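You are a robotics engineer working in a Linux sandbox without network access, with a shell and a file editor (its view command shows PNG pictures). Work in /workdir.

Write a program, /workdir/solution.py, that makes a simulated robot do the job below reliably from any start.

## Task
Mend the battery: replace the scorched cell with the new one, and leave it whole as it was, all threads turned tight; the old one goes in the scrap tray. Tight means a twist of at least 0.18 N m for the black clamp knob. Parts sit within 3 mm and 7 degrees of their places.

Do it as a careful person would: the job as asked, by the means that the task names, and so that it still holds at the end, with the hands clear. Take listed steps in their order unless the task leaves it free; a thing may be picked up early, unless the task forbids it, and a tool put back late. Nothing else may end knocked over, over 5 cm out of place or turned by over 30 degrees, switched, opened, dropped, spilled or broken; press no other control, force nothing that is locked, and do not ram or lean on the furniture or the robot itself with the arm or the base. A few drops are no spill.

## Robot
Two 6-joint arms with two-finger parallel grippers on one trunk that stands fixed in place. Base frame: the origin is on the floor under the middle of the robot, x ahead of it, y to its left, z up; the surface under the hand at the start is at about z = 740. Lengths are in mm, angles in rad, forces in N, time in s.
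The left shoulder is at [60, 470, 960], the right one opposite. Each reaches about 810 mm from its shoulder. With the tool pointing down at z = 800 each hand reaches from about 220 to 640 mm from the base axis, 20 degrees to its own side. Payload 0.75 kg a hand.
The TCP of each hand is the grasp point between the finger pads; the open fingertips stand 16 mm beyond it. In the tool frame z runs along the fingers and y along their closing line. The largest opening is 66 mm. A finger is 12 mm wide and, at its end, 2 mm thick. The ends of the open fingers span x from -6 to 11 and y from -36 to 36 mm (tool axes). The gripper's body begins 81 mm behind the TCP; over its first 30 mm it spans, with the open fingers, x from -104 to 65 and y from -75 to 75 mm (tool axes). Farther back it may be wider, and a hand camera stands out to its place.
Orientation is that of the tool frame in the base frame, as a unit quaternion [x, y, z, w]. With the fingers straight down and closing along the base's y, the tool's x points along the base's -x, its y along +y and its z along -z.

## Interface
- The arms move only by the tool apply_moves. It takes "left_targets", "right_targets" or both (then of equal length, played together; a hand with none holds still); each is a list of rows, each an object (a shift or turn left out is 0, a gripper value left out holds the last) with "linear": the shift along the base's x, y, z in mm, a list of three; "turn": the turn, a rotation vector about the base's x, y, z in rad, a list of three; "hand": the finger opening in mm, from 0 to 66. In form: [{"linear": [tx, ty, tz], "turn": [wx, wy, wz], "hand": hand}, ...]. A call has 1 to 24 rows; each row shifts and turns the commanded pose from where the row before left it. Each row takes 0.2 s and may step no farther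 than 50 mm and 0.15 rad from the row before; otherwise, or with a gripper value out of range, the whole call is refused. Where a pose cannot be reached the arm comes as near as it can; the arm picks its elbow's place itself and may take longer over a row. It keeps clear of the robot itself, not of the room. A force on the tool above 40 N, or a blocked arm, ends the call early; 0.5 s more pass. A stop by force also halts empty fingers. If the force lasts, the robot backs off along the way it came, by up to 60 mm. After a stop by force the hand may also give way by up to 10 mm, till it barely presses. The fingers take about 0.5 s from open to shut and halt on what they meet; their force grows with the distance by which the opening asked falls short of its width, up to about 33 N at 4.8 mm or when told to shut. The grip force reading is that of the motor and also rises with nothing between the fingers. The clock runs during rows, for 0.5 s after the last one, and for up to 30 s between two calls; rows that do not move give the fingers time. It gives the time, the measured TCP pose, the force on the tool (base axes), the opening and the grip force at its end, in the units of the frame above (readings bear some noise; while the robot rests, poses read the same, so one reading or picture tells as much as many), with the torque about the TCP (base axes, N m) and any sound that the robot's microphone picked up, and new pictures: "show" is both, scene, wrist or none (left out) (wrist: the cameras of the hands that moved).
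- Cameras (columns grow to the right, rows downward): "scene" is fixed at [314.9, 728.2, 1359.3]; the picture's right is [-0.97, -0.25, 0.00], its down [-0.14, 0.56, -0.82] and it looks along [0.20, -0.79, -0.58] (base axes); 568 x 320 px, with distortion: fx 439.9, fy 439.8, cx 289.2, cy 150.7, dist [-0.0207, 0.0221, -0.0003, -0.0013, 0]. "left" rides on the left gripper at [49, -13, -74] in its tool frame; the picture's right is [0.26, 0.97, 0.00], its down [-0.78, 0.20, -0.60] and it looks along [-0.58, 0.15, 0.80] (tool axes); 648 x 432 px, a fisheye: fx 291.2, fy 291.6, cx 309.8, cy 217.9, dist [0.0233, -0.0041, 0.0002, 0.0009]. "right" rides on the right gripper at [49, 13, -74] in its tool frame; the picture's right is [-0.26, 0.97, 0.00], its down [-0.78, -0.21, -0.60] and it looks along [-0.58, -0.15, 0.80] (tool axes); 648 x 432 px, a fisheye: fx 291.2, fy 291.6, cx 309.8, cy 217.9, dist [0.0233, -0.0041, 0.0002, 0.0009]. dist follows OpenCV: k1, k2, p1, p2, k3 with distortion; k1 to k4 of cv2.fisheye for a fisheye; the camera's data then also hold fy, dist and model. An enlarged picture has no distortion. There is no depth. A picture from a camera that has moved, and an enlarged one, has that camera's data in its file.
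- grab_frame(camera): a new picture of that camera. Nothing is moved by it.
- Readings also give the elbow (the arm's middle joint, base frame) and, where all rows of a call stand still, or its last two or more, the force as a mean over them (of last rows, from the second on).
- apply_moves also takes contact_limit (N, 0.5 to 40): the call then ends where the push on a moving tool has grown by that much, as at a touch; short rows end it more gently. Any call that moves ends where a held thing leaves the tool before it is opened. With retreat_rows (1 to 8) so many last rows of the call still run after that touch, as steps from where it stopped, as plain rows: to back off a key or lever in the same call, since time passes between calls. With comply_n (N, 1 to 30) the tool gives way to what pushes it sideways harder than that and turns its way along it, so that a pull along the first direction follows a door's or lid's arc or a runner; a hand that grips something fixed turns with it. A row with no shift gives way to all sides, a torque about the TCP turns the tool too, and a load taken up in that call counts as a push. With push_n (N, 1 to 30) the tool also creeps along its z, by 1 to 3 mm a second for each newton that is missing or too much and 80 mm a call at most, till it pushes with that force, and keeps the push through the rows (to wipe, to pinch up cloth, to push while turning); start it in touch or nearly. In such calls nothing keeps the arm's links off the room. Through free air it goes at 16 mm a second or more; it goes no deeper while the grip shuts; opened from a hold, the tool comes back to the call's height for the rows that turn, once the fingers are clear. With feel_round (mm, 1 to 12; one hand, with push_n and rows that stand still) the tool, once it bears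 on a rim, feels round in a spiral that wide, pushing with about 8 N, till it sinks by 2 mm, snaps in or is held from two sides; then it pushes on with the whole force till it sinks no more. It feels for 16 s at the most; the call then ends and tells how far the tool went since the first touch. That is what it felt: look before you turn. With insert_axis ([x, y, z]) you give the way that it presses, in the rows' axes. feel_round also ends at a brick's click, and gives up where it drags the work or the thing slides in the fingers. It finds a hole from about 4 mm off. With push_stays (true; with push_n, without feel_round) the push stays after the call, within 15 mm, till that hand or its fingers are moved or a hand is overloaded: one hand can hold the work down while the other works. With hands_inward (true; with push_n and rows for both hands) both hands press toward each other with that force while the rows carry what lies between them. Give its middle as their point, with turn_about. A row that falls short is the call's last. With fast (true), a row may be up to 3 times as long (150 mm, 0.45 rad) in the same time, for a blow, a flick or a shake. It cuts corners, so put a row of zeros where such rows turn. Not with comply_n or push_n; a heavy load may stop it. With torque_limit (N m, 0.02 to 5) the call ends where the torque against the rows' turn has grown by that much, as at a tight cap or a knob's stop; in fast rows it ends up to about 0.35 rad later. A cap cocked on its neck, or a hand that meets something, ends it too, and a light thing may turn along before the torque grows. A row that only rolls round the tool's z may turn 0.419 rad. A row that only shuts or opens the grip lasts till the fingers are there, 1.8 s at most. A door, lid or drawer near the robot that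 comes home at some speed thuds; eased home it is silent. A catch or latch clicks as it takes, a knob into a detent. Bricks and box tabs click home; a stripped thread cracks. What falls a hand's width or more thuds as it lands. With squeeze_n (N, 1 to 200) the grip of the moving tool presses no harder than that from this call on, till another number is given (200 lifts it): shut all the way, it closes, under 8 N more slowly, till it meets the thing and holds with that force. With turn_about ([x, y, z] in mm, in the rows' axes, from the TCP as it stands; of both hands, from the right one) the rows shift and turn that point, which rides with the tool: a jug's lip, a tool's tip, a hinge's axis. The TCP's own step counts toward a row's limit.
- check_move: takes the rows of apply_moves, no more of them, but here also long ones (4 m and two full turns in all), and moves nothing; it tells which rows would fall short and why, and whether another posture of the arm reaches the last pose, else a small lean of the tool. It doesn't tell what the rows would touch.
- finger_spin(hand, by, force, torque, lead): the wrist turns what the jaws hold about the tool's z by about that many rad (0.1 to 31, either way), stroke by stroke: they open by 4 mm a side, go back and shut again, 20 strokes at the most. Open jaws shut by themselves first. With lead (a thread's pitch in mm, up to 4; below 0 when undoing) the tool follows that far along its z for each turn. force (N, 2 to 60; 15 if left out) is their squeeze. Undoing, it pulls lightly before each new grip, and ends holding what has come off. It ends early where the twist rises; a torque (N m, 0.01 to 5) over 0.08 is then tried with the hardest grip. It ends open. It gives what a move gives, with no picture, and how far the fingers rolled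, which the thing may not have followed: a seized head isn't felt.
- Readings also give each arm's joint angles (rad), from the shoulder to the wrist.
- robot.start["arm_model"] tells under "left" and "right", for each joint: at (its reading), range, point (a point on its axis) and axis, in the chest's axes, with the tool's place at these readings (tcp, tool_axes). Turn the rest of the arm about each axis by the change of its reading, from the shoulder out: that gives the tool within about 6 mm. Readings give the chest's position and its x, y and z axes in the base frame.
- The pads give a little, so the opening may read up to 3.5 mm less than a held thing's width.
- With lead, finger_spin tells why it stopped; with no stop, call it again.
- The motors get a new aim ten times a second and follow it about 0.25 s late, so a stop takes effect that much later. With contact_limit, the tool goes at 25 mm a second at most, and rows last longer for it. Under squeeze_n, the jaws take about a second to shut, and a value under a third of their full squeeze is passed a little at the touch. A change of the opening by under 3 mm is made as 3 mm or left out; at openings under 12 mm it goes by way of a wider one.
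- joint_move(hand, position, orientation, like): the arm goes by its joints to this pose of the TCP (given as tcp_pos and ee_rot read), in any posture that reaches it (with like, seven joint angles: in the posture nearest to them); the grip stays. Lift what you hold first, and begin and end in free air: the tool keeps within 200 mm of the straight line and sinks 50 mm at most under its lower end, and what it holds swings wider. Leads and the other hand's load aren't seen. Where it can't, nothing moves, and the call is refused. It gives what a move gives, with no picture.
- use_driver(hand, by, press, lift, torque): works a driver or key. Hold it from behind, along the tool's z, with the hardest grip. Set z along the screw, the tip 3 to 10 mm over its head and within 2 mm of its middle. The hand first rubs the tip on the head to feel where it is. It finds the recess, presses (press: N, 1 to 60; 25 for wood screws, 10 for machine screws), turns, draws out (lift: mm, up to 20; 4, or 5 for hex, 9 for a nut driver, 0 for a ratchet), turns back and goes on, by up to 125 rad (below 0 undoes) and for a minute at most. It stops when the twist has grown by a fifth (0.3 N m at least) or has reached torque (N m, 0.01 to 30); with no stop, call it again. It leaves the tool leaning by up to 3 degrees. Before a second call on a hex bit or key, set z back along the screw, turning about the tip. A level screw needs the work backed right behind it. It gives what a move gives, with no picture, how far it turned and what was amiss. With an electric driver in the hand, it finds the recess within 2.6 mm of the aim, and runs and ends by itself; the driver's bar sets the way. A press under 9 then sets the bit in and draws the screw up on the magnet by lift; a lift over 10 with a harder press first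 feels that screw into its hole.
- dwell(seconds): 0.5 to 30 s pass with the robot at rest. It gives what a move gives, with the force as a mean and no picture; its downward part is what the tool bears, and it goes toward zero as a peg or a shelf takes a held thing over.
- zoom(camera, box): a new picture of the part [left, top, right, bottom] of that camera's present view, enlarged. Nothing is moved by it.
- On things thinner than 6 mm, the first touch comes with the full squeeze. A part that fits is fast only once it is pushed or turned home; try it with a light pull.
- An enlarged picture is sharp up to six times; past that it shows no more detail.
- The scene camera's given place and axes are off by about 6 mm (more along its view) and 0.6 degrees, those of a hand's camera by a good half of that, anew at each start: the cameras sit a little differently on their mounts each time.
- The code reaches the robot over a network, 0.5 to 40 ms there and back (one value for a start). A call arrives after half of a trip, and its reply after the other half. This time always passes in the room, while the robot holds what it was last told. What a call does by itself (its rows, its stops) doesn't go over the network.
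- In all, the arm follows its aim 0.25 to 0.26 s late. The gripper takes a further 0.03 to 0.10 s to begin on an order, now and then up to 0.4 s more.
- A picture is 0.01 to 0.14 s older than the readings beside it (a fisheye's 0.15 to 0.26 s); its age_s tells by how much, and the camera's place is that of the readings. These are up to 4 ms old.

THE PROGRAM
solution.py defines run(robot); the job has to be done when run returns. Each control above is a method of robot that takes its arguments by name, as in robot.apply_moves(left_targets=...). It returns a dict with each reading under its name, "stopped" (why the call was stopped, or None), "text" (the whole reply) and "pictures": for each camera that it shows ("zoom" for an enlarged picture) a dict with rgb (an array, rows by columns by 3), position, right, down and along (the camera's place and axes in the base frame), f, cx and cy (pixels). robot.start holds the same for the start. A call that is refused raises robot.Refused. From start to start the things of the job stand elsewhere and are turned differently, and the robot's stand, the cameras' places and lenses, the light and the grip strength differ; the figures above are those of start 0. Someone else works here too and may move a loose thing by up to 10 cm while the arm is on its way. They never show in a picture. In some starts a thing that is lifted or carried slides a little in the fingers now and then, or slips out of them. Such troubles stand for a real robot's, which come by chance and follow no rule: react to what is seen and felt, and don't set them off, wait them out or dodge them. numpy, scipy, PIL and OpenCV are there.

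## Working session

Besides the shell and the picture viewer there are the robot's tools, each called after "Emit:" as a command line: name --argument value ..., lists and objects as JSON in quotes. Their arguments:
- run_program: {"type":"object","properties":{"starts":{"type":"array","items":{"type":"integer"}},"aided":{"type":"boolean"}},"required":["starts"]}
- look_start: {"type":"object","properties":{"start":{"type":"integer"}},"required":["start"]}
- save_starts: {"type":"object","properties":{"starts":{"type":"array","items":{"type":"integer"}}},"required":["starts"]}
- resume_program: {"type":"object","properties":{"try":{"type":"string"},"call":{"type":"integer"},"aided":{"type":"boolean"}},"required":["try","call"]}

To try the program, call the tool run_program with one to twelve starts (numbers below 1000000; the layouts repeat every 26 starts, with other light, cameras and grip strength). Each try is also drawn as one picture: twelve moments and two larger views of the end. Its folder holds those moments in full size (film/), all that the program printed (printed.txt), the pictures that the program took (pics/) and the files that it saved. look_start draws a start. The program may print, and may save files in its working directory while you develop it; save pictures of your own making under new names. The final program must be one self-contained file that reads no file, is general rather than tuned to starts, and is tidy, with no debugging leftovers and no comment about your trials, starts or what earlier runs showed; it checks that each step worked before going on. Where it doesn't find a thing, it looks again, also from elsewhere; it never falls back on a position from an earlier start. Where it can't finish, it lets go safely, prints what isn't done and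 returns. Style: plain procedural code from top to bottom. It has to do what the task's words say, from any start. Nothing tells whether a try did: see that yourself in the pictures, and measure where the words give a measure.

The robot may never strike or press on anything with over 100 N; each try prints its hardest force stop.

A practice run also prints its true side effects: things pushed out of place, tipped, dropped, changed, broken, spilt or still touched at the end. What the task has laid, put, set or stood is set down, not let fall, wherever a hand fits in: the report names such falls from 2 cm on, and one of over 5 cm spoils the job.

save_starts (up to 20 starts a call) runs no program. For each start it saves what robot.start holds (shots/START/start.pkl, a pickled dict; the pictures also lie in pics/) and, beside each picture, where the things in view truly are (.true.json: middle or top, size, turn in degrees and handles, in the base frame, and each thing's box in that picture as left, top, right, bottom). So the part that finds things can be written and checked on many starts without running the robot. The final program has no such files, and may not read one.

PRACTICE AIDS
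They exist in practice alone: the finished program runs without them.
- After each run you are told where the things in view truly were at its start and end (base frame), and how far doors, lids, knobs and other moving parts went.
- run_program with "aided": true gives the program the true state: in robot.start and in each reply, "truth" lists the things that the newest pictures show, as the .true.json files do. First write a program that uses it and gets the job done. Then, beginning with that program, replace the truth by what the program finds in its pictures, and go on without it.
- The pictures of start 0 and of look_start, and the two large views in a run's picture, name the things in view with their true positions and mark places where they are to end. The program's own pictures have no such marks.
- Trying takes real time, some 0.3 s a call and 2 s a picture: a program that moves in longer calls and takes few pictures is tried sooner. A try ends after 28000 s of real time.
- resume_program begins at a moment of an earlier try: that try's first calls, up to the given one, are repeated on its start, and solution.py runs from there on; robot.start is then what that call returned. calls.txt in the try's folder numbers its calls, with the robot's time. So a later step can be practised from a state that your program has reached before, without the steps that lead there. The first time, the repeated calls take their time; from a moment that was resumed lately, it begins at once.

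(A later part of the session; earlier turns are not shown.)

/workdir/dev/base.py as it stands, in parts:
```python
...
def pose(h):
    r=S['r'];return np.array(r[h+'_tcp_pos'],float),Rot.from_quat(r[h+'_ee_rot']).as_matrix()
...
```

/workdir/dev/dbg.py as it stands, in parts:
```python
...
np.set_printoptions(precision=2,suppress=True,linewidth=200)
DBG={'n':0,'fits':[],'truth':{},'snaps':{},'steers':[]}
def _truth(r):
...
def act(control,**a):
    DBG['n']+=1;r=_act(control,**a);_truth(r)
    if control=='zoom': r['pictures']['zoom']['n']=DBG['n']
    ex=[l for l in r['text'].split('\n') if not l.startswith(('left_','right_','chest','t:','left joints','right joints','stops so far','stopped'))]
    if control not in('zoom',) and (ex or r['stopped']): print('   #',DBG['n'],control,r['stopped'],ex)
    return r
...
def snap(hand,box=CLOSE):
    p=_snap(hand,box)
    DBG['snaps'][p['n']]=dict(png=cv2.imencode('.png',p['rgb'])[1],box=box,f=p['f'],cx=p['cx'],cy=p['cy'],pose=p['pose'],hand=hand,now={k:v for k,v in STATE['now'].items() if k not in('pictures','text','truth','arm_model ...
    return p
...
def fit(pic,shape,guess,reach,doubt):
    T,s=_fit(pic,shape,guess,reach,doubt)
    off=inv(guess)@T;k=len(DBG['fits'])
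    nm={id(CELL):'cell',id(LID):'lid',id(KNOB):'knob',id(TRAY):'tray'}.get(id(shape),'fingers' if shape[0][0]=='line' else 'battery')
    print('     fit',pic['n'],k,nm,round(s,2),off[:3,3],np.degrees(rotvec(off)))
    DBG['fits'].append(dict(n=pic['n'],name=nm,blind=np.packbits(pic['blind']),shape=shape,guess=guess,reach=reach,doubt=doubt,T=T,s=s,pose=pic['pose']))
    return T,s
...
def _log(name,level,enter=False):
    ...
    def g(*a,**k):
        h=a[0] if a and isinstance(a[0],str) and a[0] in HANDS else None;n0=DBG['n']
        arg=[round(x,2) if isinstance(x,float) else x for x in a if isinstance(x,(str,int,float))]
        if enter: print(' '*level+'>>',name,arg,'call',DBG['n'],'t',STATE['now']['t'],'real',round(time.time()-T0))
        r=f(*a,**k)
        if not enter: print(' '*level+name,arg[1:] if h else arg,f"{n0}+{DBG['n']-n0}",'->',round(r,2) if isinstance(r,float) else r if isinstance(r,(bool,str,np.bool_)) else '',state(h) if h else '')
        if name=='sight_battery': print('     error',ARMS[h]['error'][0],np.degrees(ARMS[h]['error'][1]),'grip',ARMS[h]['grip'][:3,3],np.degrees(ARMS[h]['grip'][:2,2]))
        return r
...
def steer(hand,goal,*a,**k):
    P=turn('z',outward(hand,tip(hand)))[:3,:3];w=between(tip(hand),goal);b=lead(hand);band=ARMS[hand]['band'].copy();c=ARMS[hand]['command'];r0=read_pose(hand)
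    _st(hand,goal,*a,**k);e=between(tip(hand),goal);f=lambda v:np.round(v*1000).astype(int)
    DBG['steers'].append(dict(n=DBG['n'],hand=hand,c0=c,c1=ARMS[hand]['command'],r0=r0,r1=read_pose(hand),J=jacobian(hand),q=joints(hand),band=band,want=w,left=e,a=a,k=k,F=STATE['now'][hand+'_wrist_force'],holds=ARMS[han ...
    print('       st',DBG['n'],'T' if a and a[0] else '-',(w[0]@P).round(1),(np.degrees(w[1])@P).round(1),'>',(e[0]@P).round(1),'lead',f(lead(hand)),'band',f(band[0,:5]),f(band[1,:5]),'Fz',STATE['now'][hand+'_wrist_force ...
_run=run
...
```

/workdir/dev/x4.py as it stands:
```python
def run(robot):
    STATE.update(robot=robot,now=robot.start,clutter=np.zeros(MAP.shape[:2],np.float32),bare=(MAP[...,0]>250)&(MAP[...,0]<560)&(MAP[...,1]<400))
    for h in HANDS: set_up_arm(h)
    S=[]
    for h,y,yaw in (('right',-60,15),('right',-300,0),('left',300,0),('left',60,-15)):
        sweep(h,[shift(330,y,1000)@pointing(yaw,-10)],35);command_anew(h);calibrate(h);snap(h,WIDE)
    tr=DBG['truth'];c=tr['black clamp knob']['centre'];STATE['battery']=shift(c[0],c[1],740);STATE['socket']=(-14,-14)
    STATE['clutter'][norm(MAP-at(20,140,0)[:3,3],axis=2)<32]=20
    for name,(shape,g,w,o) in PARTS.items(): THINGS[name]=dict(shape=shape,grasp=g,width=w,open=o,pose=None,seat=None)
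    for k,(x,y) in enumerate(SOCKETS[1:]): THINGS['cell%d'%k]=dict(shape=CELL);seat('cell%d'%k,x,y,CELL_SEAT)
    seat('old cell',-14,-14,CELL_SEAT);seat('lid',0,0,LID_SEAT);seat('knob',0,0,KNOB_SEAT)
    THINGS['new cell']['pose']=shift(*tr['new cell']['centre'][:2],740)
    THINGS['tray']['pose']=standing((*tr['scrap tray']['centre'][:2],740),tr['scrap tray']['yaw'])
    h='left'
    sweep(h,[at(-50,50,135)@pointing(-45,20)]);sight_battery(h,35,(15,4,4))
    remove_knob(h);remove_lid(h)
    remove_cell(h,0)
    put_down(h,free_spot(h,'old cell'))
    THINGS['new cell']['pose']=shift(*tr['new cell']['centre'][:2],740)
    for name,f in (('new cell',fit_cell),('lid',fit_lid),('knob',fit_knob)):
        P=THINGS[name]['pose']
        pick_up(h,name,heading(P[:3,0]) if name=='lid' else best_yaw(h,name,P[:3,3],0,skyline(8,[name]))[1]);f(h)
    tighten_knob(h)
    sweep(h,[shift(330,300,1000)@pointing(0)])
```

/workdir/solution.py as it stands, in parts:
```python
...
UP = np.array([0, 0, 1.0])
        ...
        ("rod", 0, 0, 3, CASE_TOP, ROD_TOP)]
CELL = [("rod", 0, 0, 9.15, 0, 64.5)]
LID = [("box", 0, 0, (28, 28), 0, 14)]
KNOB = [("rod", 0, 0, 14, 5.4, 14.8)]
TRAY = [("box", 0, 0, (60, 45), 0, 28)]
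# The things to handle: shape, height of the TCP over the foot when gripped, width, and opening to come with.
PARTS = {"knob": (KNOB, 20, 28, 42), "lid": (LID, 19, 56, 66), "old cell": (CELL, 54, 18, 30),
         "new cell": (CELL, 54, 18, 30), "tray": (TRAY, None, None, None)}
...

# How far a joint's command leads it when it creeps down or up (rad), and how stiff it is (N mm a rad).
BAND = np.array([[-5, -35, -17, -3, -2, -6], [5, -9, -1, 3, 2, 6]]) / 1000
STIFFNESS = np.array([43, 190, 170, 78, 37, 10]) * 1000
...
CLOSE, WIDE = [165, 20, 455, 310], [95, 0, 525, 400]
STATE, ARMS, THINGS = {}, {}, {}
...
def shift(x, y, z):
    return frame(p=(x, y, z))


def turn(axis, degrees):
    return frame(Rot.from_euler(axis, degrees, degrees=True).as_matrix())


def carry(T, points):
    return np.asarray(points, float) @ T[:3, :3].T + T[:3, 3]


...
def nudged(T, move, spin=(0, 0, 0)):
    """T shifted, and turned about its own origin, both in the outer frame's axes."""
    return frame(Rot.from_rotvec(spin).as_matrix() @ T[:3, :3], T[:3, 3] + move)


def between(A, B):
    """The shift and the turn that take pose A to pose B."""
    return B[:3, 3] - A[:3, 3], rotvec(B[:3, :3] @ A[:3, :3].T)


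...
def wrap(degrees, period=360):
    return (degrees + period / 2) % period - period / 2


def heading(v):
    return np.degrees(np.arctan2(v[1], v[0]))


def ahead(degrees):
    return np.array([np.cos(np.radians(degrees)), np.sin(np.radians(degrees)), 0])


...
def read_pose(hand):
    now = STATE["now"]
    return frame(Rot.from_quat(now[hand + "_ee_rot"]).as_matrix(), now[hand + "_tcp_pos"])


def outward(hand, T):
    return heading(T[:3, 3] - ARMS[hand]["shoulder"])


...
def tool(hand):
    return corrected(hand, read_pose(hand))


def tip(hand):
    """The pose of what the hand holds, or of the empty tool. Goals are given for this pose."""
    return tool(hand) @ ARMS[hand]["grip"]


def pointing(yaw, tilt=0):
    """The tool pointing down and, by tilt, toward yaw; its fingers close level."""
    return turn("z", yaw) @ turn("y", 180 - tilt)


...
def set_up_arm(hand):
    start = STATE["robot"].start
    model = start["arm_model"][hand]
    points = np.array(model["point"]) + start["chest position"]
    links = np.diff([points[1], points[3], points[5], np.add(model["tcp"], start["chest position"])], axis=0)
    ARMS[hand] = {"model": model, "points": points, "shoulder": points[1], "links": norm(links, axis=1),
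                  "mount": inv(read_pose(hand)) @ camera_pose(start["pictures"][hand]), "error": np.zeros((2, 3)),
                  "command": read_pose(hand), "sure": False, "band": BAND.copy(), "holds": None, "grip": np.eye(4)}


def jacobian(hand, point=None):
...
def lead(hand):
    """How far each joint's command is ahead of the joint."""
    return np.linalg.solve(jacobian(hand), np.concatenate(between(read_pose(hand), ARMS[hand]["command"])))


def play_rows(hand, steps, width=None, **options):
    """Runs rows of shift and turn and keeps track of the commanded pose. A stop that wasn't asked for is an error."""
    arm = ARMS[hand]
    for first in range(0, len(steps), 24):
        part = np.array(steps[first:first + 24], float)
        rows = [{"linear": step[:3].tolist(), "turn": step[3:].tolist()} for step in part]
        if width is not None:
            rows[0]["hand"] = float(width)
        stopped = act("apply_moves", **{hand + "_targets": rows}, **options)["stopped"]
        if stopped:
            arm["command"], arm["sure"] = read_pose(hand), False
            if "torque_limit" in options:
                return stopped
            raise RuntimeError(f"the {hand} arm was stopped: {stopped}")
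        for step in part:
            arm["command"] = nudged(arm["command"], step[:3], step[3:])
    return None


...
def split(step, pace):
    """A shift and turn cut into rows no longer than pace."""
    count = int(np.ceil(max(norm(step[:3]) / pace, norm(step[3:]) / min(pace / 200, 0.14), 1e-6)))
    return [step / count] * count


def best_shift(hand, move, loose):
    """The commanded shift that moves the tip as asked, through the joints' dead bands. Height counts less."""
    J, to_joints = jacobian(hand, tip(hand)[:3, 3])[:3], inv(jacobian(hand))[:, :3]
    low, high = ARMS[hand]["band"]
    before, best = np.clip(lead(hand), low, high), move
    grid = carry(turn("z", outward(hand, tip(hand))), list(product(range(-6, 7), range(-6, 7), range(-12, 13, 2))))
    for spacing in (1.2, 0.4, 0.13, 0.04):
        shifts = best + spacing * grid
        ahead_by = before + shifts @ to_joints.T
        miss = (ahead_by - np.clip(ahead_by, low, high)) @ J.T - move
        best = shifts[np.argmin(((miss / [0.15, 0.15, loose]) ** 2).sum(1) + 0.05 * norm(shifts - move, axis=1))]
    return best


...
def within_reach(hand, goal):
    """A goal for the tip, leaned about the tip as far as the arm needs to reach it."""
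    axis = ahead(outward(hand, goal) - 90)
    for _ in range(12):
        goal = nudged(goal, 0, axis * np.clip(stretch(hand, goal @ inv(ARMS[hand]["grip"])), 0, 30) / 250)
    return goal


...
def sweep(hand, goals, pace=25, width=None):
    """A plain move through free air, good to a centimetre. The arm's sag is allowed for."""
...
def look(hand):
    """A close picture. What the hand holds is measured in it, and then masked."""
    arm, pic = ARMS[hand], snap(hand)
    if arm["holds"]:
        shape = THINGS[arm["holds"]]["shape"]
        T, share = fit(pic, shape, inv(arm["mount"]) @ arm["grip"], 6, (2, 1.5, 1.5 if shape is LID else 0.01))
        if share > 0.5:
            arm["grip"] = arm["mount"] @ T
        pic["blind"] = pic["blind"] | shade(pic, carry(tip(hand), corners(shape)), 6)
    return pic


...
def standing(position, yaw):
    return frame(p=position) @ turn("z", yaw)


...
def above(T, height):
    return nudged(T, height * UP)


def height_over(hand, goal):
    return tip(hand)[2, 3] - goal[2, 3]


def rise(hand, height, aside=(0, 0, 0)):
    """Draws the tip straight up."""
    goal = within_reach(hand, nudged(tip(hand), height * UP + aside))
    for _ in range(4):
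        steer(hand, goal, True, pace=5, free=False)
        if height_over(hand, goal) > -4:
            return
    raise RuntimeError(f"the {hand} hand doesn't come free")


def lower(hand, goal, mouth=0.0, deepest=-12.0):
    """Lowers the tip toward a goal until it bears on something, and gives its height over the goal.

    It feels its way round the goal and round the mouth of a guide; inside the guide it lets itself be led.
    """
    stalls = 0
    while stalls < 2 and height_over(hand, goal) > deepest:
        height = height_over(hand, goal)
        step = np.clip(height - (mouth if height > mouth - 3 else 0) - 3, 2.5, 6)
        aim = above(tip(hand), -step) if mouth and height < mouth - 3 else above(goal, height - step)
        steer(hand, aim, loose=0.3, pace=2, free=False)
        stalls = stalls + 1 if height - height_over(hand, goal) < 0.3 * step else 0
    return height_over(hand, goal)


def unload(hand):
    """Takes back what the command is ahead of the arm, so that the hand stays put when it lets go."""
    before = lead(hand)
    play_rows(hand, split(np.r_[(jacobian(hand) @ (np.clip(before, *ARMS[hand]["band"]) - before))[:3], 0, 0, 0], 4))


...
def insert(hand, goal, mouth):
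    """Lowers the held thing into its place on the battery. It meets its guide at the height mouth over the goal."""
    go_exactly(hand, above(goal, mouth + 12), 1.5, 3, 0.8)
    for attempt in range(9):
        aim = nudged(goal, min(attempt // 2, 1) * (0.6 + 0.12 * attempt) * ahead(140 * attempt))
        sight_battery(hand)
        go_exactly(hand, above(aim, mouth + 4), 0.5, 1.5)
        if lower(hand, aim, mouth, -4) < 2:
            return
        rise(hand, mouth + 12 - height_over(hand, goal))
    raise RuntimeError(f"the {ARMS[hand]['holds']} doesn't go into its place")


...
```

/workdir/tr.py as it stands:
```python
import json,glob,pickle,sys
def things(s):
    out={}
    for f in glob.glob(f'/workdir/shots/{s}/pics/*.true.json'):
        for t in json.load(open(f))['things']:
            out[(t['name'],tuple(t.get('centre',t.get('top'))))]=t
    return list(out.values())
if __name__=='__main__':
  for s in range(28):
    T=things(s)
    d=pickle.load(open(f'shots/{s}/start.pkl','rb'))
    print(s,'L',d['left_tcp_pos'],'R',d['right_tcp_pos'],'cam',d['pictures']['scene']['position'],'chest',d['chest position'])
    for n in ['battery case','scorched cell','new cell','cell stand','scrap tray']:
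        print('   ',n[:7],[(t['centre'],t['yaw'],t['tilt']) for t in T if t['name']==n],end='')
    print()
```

View /workdir/start0/pics/000_scene.png

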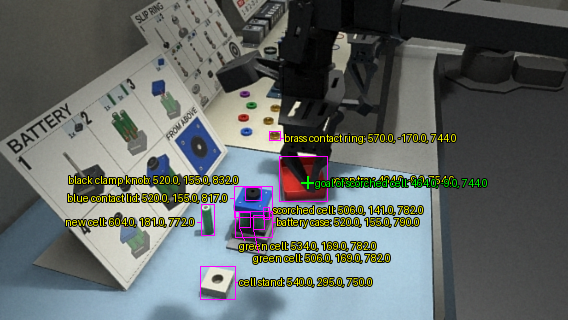

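```bash
cd /workdir && cp -r dev dev_013 && python3 - <<'E'
import re
def sub(f,a,b,cnt=1):
    s=open(f).read();assert a in s,(f,a);open(f,'w').write(s.replace(a,b,cnt))
def setdef(f,name,new):
    s=open(f).read();m=re.search(r'^def %s\(.*?(?=^def |^# -----|\Z)'%name,s,re.S|re.M);assert m,name
    open(f,'w').write(s[:m.start()]+(new.strip('\n')+'\n\n\n' if new.strip() else '')+s[m.end():])
open('dev/ed.py','w').write('''import re,glob
def _f(f): return glob.glob('/workdir/dev/%s*.py'%f)[0]
def sub(f,a,b,cnt=1):
    f=_f(f);s=open(f).read();assert a in s,(f,a);open(f,'w').write(s.replace(a,b,cnt))
def setdef(name,new):
    for f in sorted(glob.glob('/workdir/dev/p[0-9]_*.py')):
        s=open(f).read();m=re.search(r'^def %s\\(.*?(?=^def |^# -----|\\Z)'%name,s,re.S|re.M)
        if m:
            open(f,'w').write(s[:m.start()]+(new.strip('\\n')+'\\n\\n\\n' if new.strip() else '')+s[m.end():]);return
    raise Exception(name)
''')
E
cd dev && python3 - <<'E'
from ed import *
sub('p0','CELL = [("rod", 0, 0, 9.15, 0, 64.5)]','CELL = [("rod", 0, 0, 9.15, 0.4, 63.3), ("ring", 0, 0, 7.05, 64.2, 64.2), ("ring", 0, 0, 3.8, 64.9, 64.9)]')
sub('p0','"knob": (KNOB, 20, 28, 42), "lid": (LID, 19, 56, 66)','"knob": (KNOB, 22, 28, 39), "lid": (LID, 20, 56, 66)')
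sub('p0','''# How far a joint's command leads it when it creeps down or up (rad), and how stiff it is (N mm a rad).
BAND = np.array([[-5, -35, -17, -3, -2, -6], [5, -9, -1, 3, 2, 6]]) / 1000''','''# Half the dead band that friction gives each joint (rad), and how stiff the joint is (N mm a rad).
BAND = np.array([5.5, 15, 8.2, 3, 1.5, 6]) / 1000''')
sub('p3','"band": BAND.copy()','"slack": np.zeros(6)')
setdef('play_rows','''
def force(hand):
    return np.array(STATE["now"][hand + "_wrist_force"])


def follow_slack(hand, rows, gained):
    """Keeps track of where each joint stands in its dead band, from the last rows and the lead that they gained.

    The friction in the force reading tells the same for the shoulder and the elbow.
    """
    arm, asked = ARMS[hand], np.linalg.solve(jacobian(hand), rows.sum(0))
    slack = np.clip(arm["slack"] + gained, -BAND, BAND)
    slack += np.clip((asked - gained) * np.sign(asked) / 0.004, 0, 1) * (np.sign(asked) * BAND - slack)
    wrist = carry(read_pose(hand), (0, 0, -arm["links"][2]))
    felt = (force(hand) @ jacobian(hand, wrist)[:3])[1:3] * -13e-6 + [0.0047, 0.0022]
    slack[1:3] += (0.57 if rows[:, 3:].any() else 0.19) * (felt - slack[1:3])
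    slack[0] = lead(hand)[0]
    arm["slack"] = np.clip(slack, -BAND, BAND)


def play_rows(hand, steps, width=None, **options):
    """Runs rows of shift and turn and keeps track of the commanded pose. A stop that wasn't asked for is an error."""
    arm, steps = ARMS[hand], np.array(steps, float)
    steps[:, :3] = np.diff(steps[:, :3].cumsum(0).round(1), axis=0, prepend=0)
    for first in range(0, len(steps), 24):
        part, before = steps[first:first + 24], lead(hand)
        rows = [{"linear": step[:3].round(1).tolist(), "turn": step[3:].tolist()} for step in part]
        if width is not None:
            rows[0]["hand"] = float(width)
        stopped = act("apply_moves", **{hand + "_targets": rows}, **options)["stopped"]
        if stopped:
            arm.update(command=read_pose(hand), sure=False, slack=np.zeros(6))
            if "torque_limit" in options:
                return stopped
            raise RuntimeError(f"the {hand} arm was stopped: {stopped}")
        for step in part:
            arm["command"] = nudged(arm["command"], step[:3], step[3:])
        follow_slack(hand, part[-6:], lead(hand) - before)
    return None
''')
setdef('best_shift','''
def best_shift(hand, move, loose):
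    """The commanded shift that moves the tip as asked, through the joints' dead bands. Height counts less."""
    J, to_joints = jacobian(hand, tip(hand)[:3, 3])[:3], inv(jacobian(hand))[:, :3]
    grid = carry(turn("z", outward(hand, tip(hand))), list(product(range(-6, 7), range(-6, 7), range(-16, 17, 2))))
    best = move
    for spacing in (1.2, 0.4, 0.13, 0.04):
        shifts = best + spacing * grid
        ahead_by = ARMS[hand]["slack"] + shifts @ to_joints.T
        miss = (ahead_by - np.clip(ahead_by, -BAND, BAND)) @ J.T - move
        best = shifts[np.argmin(((miss / [0.15, 0.15, loose]) ** 2).sum(1) + 0.25 * norm(shifts - move, axis=1))]
    return best
''')
setdef('steer','''
def steer(hand, goal, turning=False, loose=0.7, pace=3):
    """One short, straight move. Rows that turn make the wrist tremble, so fine moves only shift."""
    arm, J = ARMS[hand], jacobian(hand)
    if turning:
        want = np.concatenate(between(tool(hand), goal @ inv(arm["grip"])))
        change = np.linalg.solve(J, want)
        take_up = (np.sign(change) * BAND - arm["slack"]) * np.clip(np.abs(change) / 0.004, 0, 1)
        rows = split(J @ take_up, 8) + split(want, pace)
    else:
        rows = split(np.r_[best_shift(hand, between(tip(hand), goal)[0], loose), 0, 0, 0], pace)
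    play_rows(hand, rows + [np.zeros(6)])
''')
sub('p4','1.5 if shape is LID else 0.01','1.5 if shape == LID else 0.01')
setdef('rise','''
def rise(hand, height, aside=(0, 0, 0)):
    """Draws the tip straight up."""
    goal = within_reach(hand, nudged(tip(hand), height * UP + aside))
    for count in range(5):
        steer(hand, goal, count == 0, 0.4, 5)
        if height_over(hand, goal) > -max(3, height / 5):
            return
    raise RuntimeError(f"the {hand} hand doesn't come free")
''')
setdef('lower','''
def lower(hand, goal, mouth=0.0, deepest=-12.0):
    """Lowers the tip toward a goal until it bears on something, and gives its height over the goal.

    It feels its way round the goal and round the mouth of a guide; inside the guide it lets itself be led.
    """
    stalls = 0
    while stalls < 3 and height_over(hand, goal) > deepest:
        height = height_over(hand, goal)
        step = np.clip(height - (mouth if height > mouth - 3 else 0) - 3, 2.5, 6)
        aim = above(tip(hand), -step) if mouth and height < mouth - 3 else above(goal, height - step)
        steer(hand, aim, loose=0.3, pace=2)
        stalls = stalls + 1 if height - height_over(hand, goal) < 0.45 * step else 0
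        if force(hand)[2] > (4.5 if stalls else 10):
            break
    return height_over(hand, goal)
''')
setdef('unload','''
def unload(hand):
    """Takes back the push on what the tip rests on, so that the hand stays put when it lets go."""
    play_rows(hand, split(np.r_[np.clip(force(hand)[2] / 2 - 1, 0, 6) * UP, 0, 0, 0], 3))
''')
sub('p7','if lower(hand, aim, mouth, -4) < 2:','if lower(hand, aim, mouth, -4) < 3:')
sub('dbg',"band=ARMS[hand]['band'].copy()","band=ARMS[hand]['slack'].copy()")
sub('dbg',"'band',f(band[0,:5]),f(band[1,:5])","'slack',f(ARMS[hand]['slack'][:3])")
sub('dbg',"{id(CELL):'cell',id(LID):'lid',id(KNOB):'knob',id(TRAY):'tray'}.get(id(shape),","{str(CELL):'cell',str(LID):'lid',str(KNOB):'knob',str(TRAY):'tray'}.get(str(shape),")
sub('dbg',"        r=f(*a,**k)\n","""        if enter: DBG['marks'][DBG['n']]=pickle.dumps(({k:v for k,v in STATE.items() if k not in('robot','now','views')},ARMS,THINGS,DBG['truth']))
        r=f(*a,**k)
""")
sub('dbg',"'steers':[]}","'steers':[],'marks':{}}")
sub('x4',"""        P=THINGS[name]['pose']
""","""        t=tr[{'lid':'blue contact lid','knob':'black clamp knob'}.get(name,name)]
        sweep(h,[above(tip(h),40),shift(*(THINGS[name]['pose'][:2,3]-30*ahead(outward(h,THINGS[name]['pose']))[:2]),900)@pointing(outward(h,THINGS[name]['pose']),10)]);snap(h,WIDE);act('grab_frame',camera='scene')
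        t=tr[{'lid':'blue contact lid','knob':'black clamp knob'}.get(name,name)]
        P=THINGS[name]['pose'];print('true',name,t['centre'],t['yaw'],P[:3,3],heading(P[:3,0]))
        if norm(P[:2,3]-t['centre'][:2])>15: P=THINGS[name]['pose']=standing((*t['centre'][:2],740),heading(P[:3,0])+wrap(t['yaw']-heading(P[:3,0]),90))
""")
E
cd .. && cat dev/p[0-57]_*.py dev/x4.py dev/dbg.py > solution.py && python3 -c "import solution"; python3 -c "
from tr import things
for t in things(2): print(t['name'],t.get('centre'),t.get('size'))"
```

```text
green cell [484.0, 119.0, 782.0] [18.0, 18.0, 65.0]
green cell [456.0, 119.0, 782.0] [18.0, 18.0, 65.0]
new cell [380.0, 131.0, 772.0] [18.0, 18.0, 65.0]
blue contact lid [470.0, 105.0, 817.0] [56.0, 56.0, 14.0]
black clamp knob [470.0, 105.0, 832.0] [28.0, 28.0, 16.0]
scorched cell [456.0, 91.0, 782.0] [18.0, 18.0, 65.0]
scrap None [114.0, 84.0]
scrap tray [352.0, -44.0, 754.0] [120.0, 90.0, 28.0]
battery case [470.0, 105.0, 790.0] [56.0, 56.0, 89.0]
cell stand [490.0, 245.0, 750.0] [44.0, 44.0, 20.0]
brass contact ring [520.0, -220.0, 744.0] [28.0, 28.0, 9.0]
ball bearing [485.0, -285.0, 745.0] [32.0, 32.0, 10.0]
blue blade fuse [468.0, 426.0, 758.0] [19.0, 5.0, 19.0]
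```

Emit:
run_program --starts '[2,4,17,10]' --aided true

```text
start 2: the program ran to its end; ended at 468 s after 325 calls; force stops 0; side effects: none; picture: runs/014_start2/film.png
truly, at the start (base frame, mm): green cell middle [484.0, 119.0, 782.0], turned -90.0 degrees; green cell middle [456.0, 119.0, 782.0], turned -90.0 degrees; new cell middle [380.0, 131.0, 772.0], turned 32.0 degrees; blue contact lid middle [470.0, 105.0, 817.0], turned -90.0 degrees; black clamp knob middle [470.0, 105.0, 832.0], turned -90.0 degrees; scorched cell middle [456.0, 91.0, 782.0], turned -90.0 degrees; scrap top [352.0, -44.0, 744.0], turned 67.0 degrees; scrap tray middle [352.0, -44.0, 754.0], turned 67.0 degrees; battery case middle [470.0, 105.0, 790.0], turned -90.0 degrees; cell stand middle [490.0, 245.0, 750.0], turned -90.0 degrees; brass contact ring middle [520.0, -220.0, 744.0], turned -90.0 degrees; ball bearing middle [485.0, -285.0, 745.0], turned -90.0 degrees; blue blade fuse middle [468.0, 426.0, 758.0], turned -90.0 degrees
truly, at the end (base frame, mm): green cell middle [484.0, 119.0, 782.0], turned -90.0 degrees; green cell middle [483.0, 91.0, 782.0], turned -92.0 degrees; green cell middle [456.0, 119.0, 782.0], turned -89.0 degrees; new cell middle [456.0, 91.0, 782.0], turned 124.0 degrees; blue contact lid middle [470.0, 105.0, 817.0], turned -90.0 degrees; black clamp knob middle [470.0, 105.0, 832.0], turned 143.0 degrees; scorched cell middle [435.0, 331.0, 772.0], turned -155.0 degrees; scrap top [352.0, -44.0, 744.0], turned 67.0 degrees; ball bearing middle [485.0, -285.0, 745.0], turned -90.0 degrees; ball bearing middle [485.0, -355.0, 745.0], turned -90.0 degrees; cell stand middle [490.0, 245.0, 750.0], turned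 -90.0 degrees; brass contact ring middle [520.0, -220.0, 744.0], turned -90.0 degrees; brass contact ring middle [555.0, -285.0, 744.0], turned -90.0 degrees; green terminal plug middle [520.0, 426.0, 757.0], turned -90.0 degrees; brass contact ring middle [555.0, -355.0, 744.0], turned -90.0 degrees; battery case middle [470.0, 105.0, 790.0], turned -91.0 degrees

start 4: the program ran to its end; ended at 310 s after 211 calls; force stops 0; side effects: none; picture: runs/014_start4/film.png
truly, at the start (base frame, mm): green cell middle [534.0, 91.0, 782.0], turned -90.0 degrees; green cell middle [506.0, 119.0, 782.0], turned -90.0 degrees; new cell middle [430.0, 109.0, 772.0], turned 162.0 degrees; blue contact lid middle [520.0, 105.0, 817.0], turned -90.0 degrees; black clamp knob middle [520.0, 105.0, 832.0], turned -90.0 degrees; scorched cell middle [506.0, 91.0, 782.0], turned -90.0 degrees; scrap top [413.0, -2.0, 744.0], turned -111.0 degrees; scrap tray middle [413.0, -2.0, 754.0], turned -111.0 degrees; cell stand middle [540.0, 245.0, 750.0], turned -90.0 degrees; blue blade fuse middle [518.0, 426.0, 758.0], turned -90.0 degrees; battery case middle [520.0, 105.0, 790.0], turned -90.0 degrees; green terminal plug middle [570.0, 426.0, 757.0], turned -90.0 degrees; red blade fuse middle [518.0, 478.0, 758.0], turned -90.0 degrees; green terminal plug middle [570.0, 478.0, 757.0], turned 90.0 degrees; orange terminal plug middle [626.0, 426.0, 757.0], turned -90.0 degrees; slotted pad middle [570.0, 478.0, 747.0], turned -90.0 degrees
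truly, at the end (base frame, mm): green cell middle [534.0, 119.0, 782.0], turned -90.0 degrees; green cell middle [534.0, 91.0, 782.0], turned -91.0 degrees; green cell middle [506.0, 119.0, 782.0], turned -89.0 degrees; new cell middle [506.0, 91.0, 782.0], turned -107.0 degrees; blue contact lid middle [443.0, 357.0, 747.0], turned -115.0 degrees; black clamp knob middle [405.0, 195.0, 748.0], turned 135.0 degrees; scorched cell middle [335.0, 127.0, 772.0], turned 174.0 degrees; scrap top [413.0, -2.0, 744.0], turned -111.0 degrees; cell stand middle [540.0, 245.0, 750.0], turned -90.0 degrees; blue blade fuse middle [518.0, 426.0, 758.0], turned -90.0 degrees; green terminal plug middle [570.0, 426.0, 757.0], turned -90.0 degrees; red blade fuse middle [518.0, 478.0, 758.0], turned -90.0 degrees; battery case middle [520.0, 105.0, 790.0], turned -90.0 degrees; slotted pad middle [570.0, 478.0, 747.0], turned -90.0 degrees; orange terminal plug middle [626.0, 426.0, 757.0], turned -90.0 degrees; yellow blade fuse middle [518.0, 530.0, 758.0], turned -90.0 degrees

start 17: the program ran to its end; ended at 456 s after 323 calls; force stops 0; side effects: none; picture: runs/014_start17/film.png
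truly, at the start (base frame, mm): green cell middle [484.0, 119.0, 782.0], turned -90.0 degrees; green cell middle [484.0, 91.0, 782.0], turned -90.0 degrees; green cell middle [456.0, 119.0, 782.0], turned -90.0 degrees; new cell middle [408.0, 189.0, 772.0], turned -63.0 degrees; blue contact lid middle [470.0, 105.0, 817.0], turned -90.0 degrees; black clamp knob middle [470.0, 105.0, 832.0], turned -90.0 degrees; scorched cell middle [456.0, 91.0, 782.0], turned -90.0 degrees; scrap top [455.0, -49.0, 744.0], turned -112.0 degrees; scrap tray middle [455.0, -49.0, 754.0], turned -112.0 degrees; brass contact ring middle [520.0, -220.0, 744.0], turned -90.0 degrees; ball bearing middle [485.0, -285.0, 745.0], turned -90.0 degrees; blue spacer middle [595.0, -220.0, 744.0], turned -90.0 degrees; brass contact ring middle [555.0, -285.0, 744.0], turned -90.0 degrees; battery case middle [470.0, 105.0, 790.0], turned -90.0 degrees; ball bearing middle [485.0, -355.0, 745.0], turned -90.0 degrees; red spacer middle [625.0, -285.0, 744.0], turned -90.0 degrees
truly, at the end (base frame, mm): green cell middle [456.0, 119.0, 782.0], turned -88.0 degrees; new cell middle [456.0, 91.0, 782.0], turned 21.0 degrees; blue contact lid middle [470.0, 105.0, 817.0], turned -91.0 degrees; black clamp knob middle [470.0, 105.0, 832.0], turned 132.0 degrees; scorched cell middle [436.0, 328.0, 772.0], turned -155.0 degrees; scrap top [455.0, -49.0, 744.0], turned -112.0 degrees; ball bearing middle [485.0, -285.0, 745.0], turned -90.0 degrees; ball bearing middle [485.0, -355.0, 745.0], turned -90.0 degrees; cell stand middle [490.0, 245.0, 750.0], turned -90.0 degrees; blue blade fuse middle [468.0, 426.0, 758.0], turned -90.0 degrees; brass contact ring middle [520.0, -220.0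, 744.0], turned -90.0 degrees; red blade fuse middle [468.0, 478.0, 758.0], turned -90.0 degrees; brass contact ring middle [555.0, -285.0, 744.0], turned -90.0 degrees; green terminal plug middle [520.0, 426.0, 757.0], turned -90.0 degrees; battery case middle [470.0, 105.0, 790.0], turned -91.0 degrees; brass contact ring middle [555.0, -355.0, 744.0], turned -90.0 degrees

start 10: the program ran to its end; ended at 512 s after 366 calls; force stops 0; side effects: none; picture: runs/014_start10/film.png
truly, at the start (base frame, mm): green cell middle [534.0, 141.0, 782.0], turned -90.0 degrees; green cell middle [506.0, 169.0, 782.0], turned -90.0 degrees; new cell middle [476.0, 319.0, 772.0], turned -42.0 degrees; blue contact lid middle [520.0, 155.0, 817.0], turned -90.0 degrees; black clamp knob middle [520.0, 155.0, 832.0], turned -90.0 degrees; scorched cell middle [506.0, 141.0, 782.0], turned -90.0 degrees; scrap top [479.0, 17.0, 744.0], turned -116.0 degrees; cell stand middle [540.0, 295.0, 750.0], turned -90.0 degrees; battery case middle [520.0, 155.0, 790.0], turned -90.0 degrees; scrap tray middle [479.0, 17.0, 754.0], turned -116.0 degrees; green terminal plug middle [570.0, 476.0, 757.0], turned -90.0 degrees; orange terminal plug middle [626.0, 476.0, 757.0], turned -90.0 degrees; slotted pad middle [570.0, 528.0, 747.0], turned -90.0 degrees; black relay middle [626.0, 528.0, 762.0], turned 90.0 degrees; brass contact ring middle [570.0, -170.0, 744.0], turned -90.0 degrees; ball bearing middle [535.0, -235.0, 745.0], turned -90.0 degrees
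truly, at the end (base frame, mm): green cell middle [537.0, 139.0, 784.0], turned -90.0 degrees; green cell middle [509.0, 167.0, 788.0], turned -89.0 degrees; new cell middle [509.0, 139.0, 787.0], turned 26.0 degrees; blue contact lid middle [526.0, 152.0, 820.0], turned -90.0 degrees; black clamp knob middle [528.0, 151.0, 835.0], turned 140.0 degrees; scorched cell middle [335.0, 29.0, 772.0], turned 167.0 degrees; scrap top [479.0, 17.0, 744.0], turned -116.0 degrees; battery case middle [524.0, 153.0, 794.0], turned -90.0 degrees; scrap tray middle [479.0, 17.0, 754.0], turned -116.0 degrees; cell stand middle [540.0, 295.0, 750.0], turned -90.0 degrees; leaflet middle [825.0, 215.0, 873.0], turned -97.0 degrees; ball bearing middle [535.0, -305.0, 745.0], turned -90.0 degrees; ball bearing middle [535.0, -235.0, 745.0], turned -90.0 degrees; brass contact ring middle [570.0, -170.0, 744.0], turned -90.0 degrees; green terminal plug middle [570.0, 476.0, 757.0], turned -90.0 degrees; orange terminal plug middle [626.0, 476.0, 757.0], turned -90.0 degrees
```

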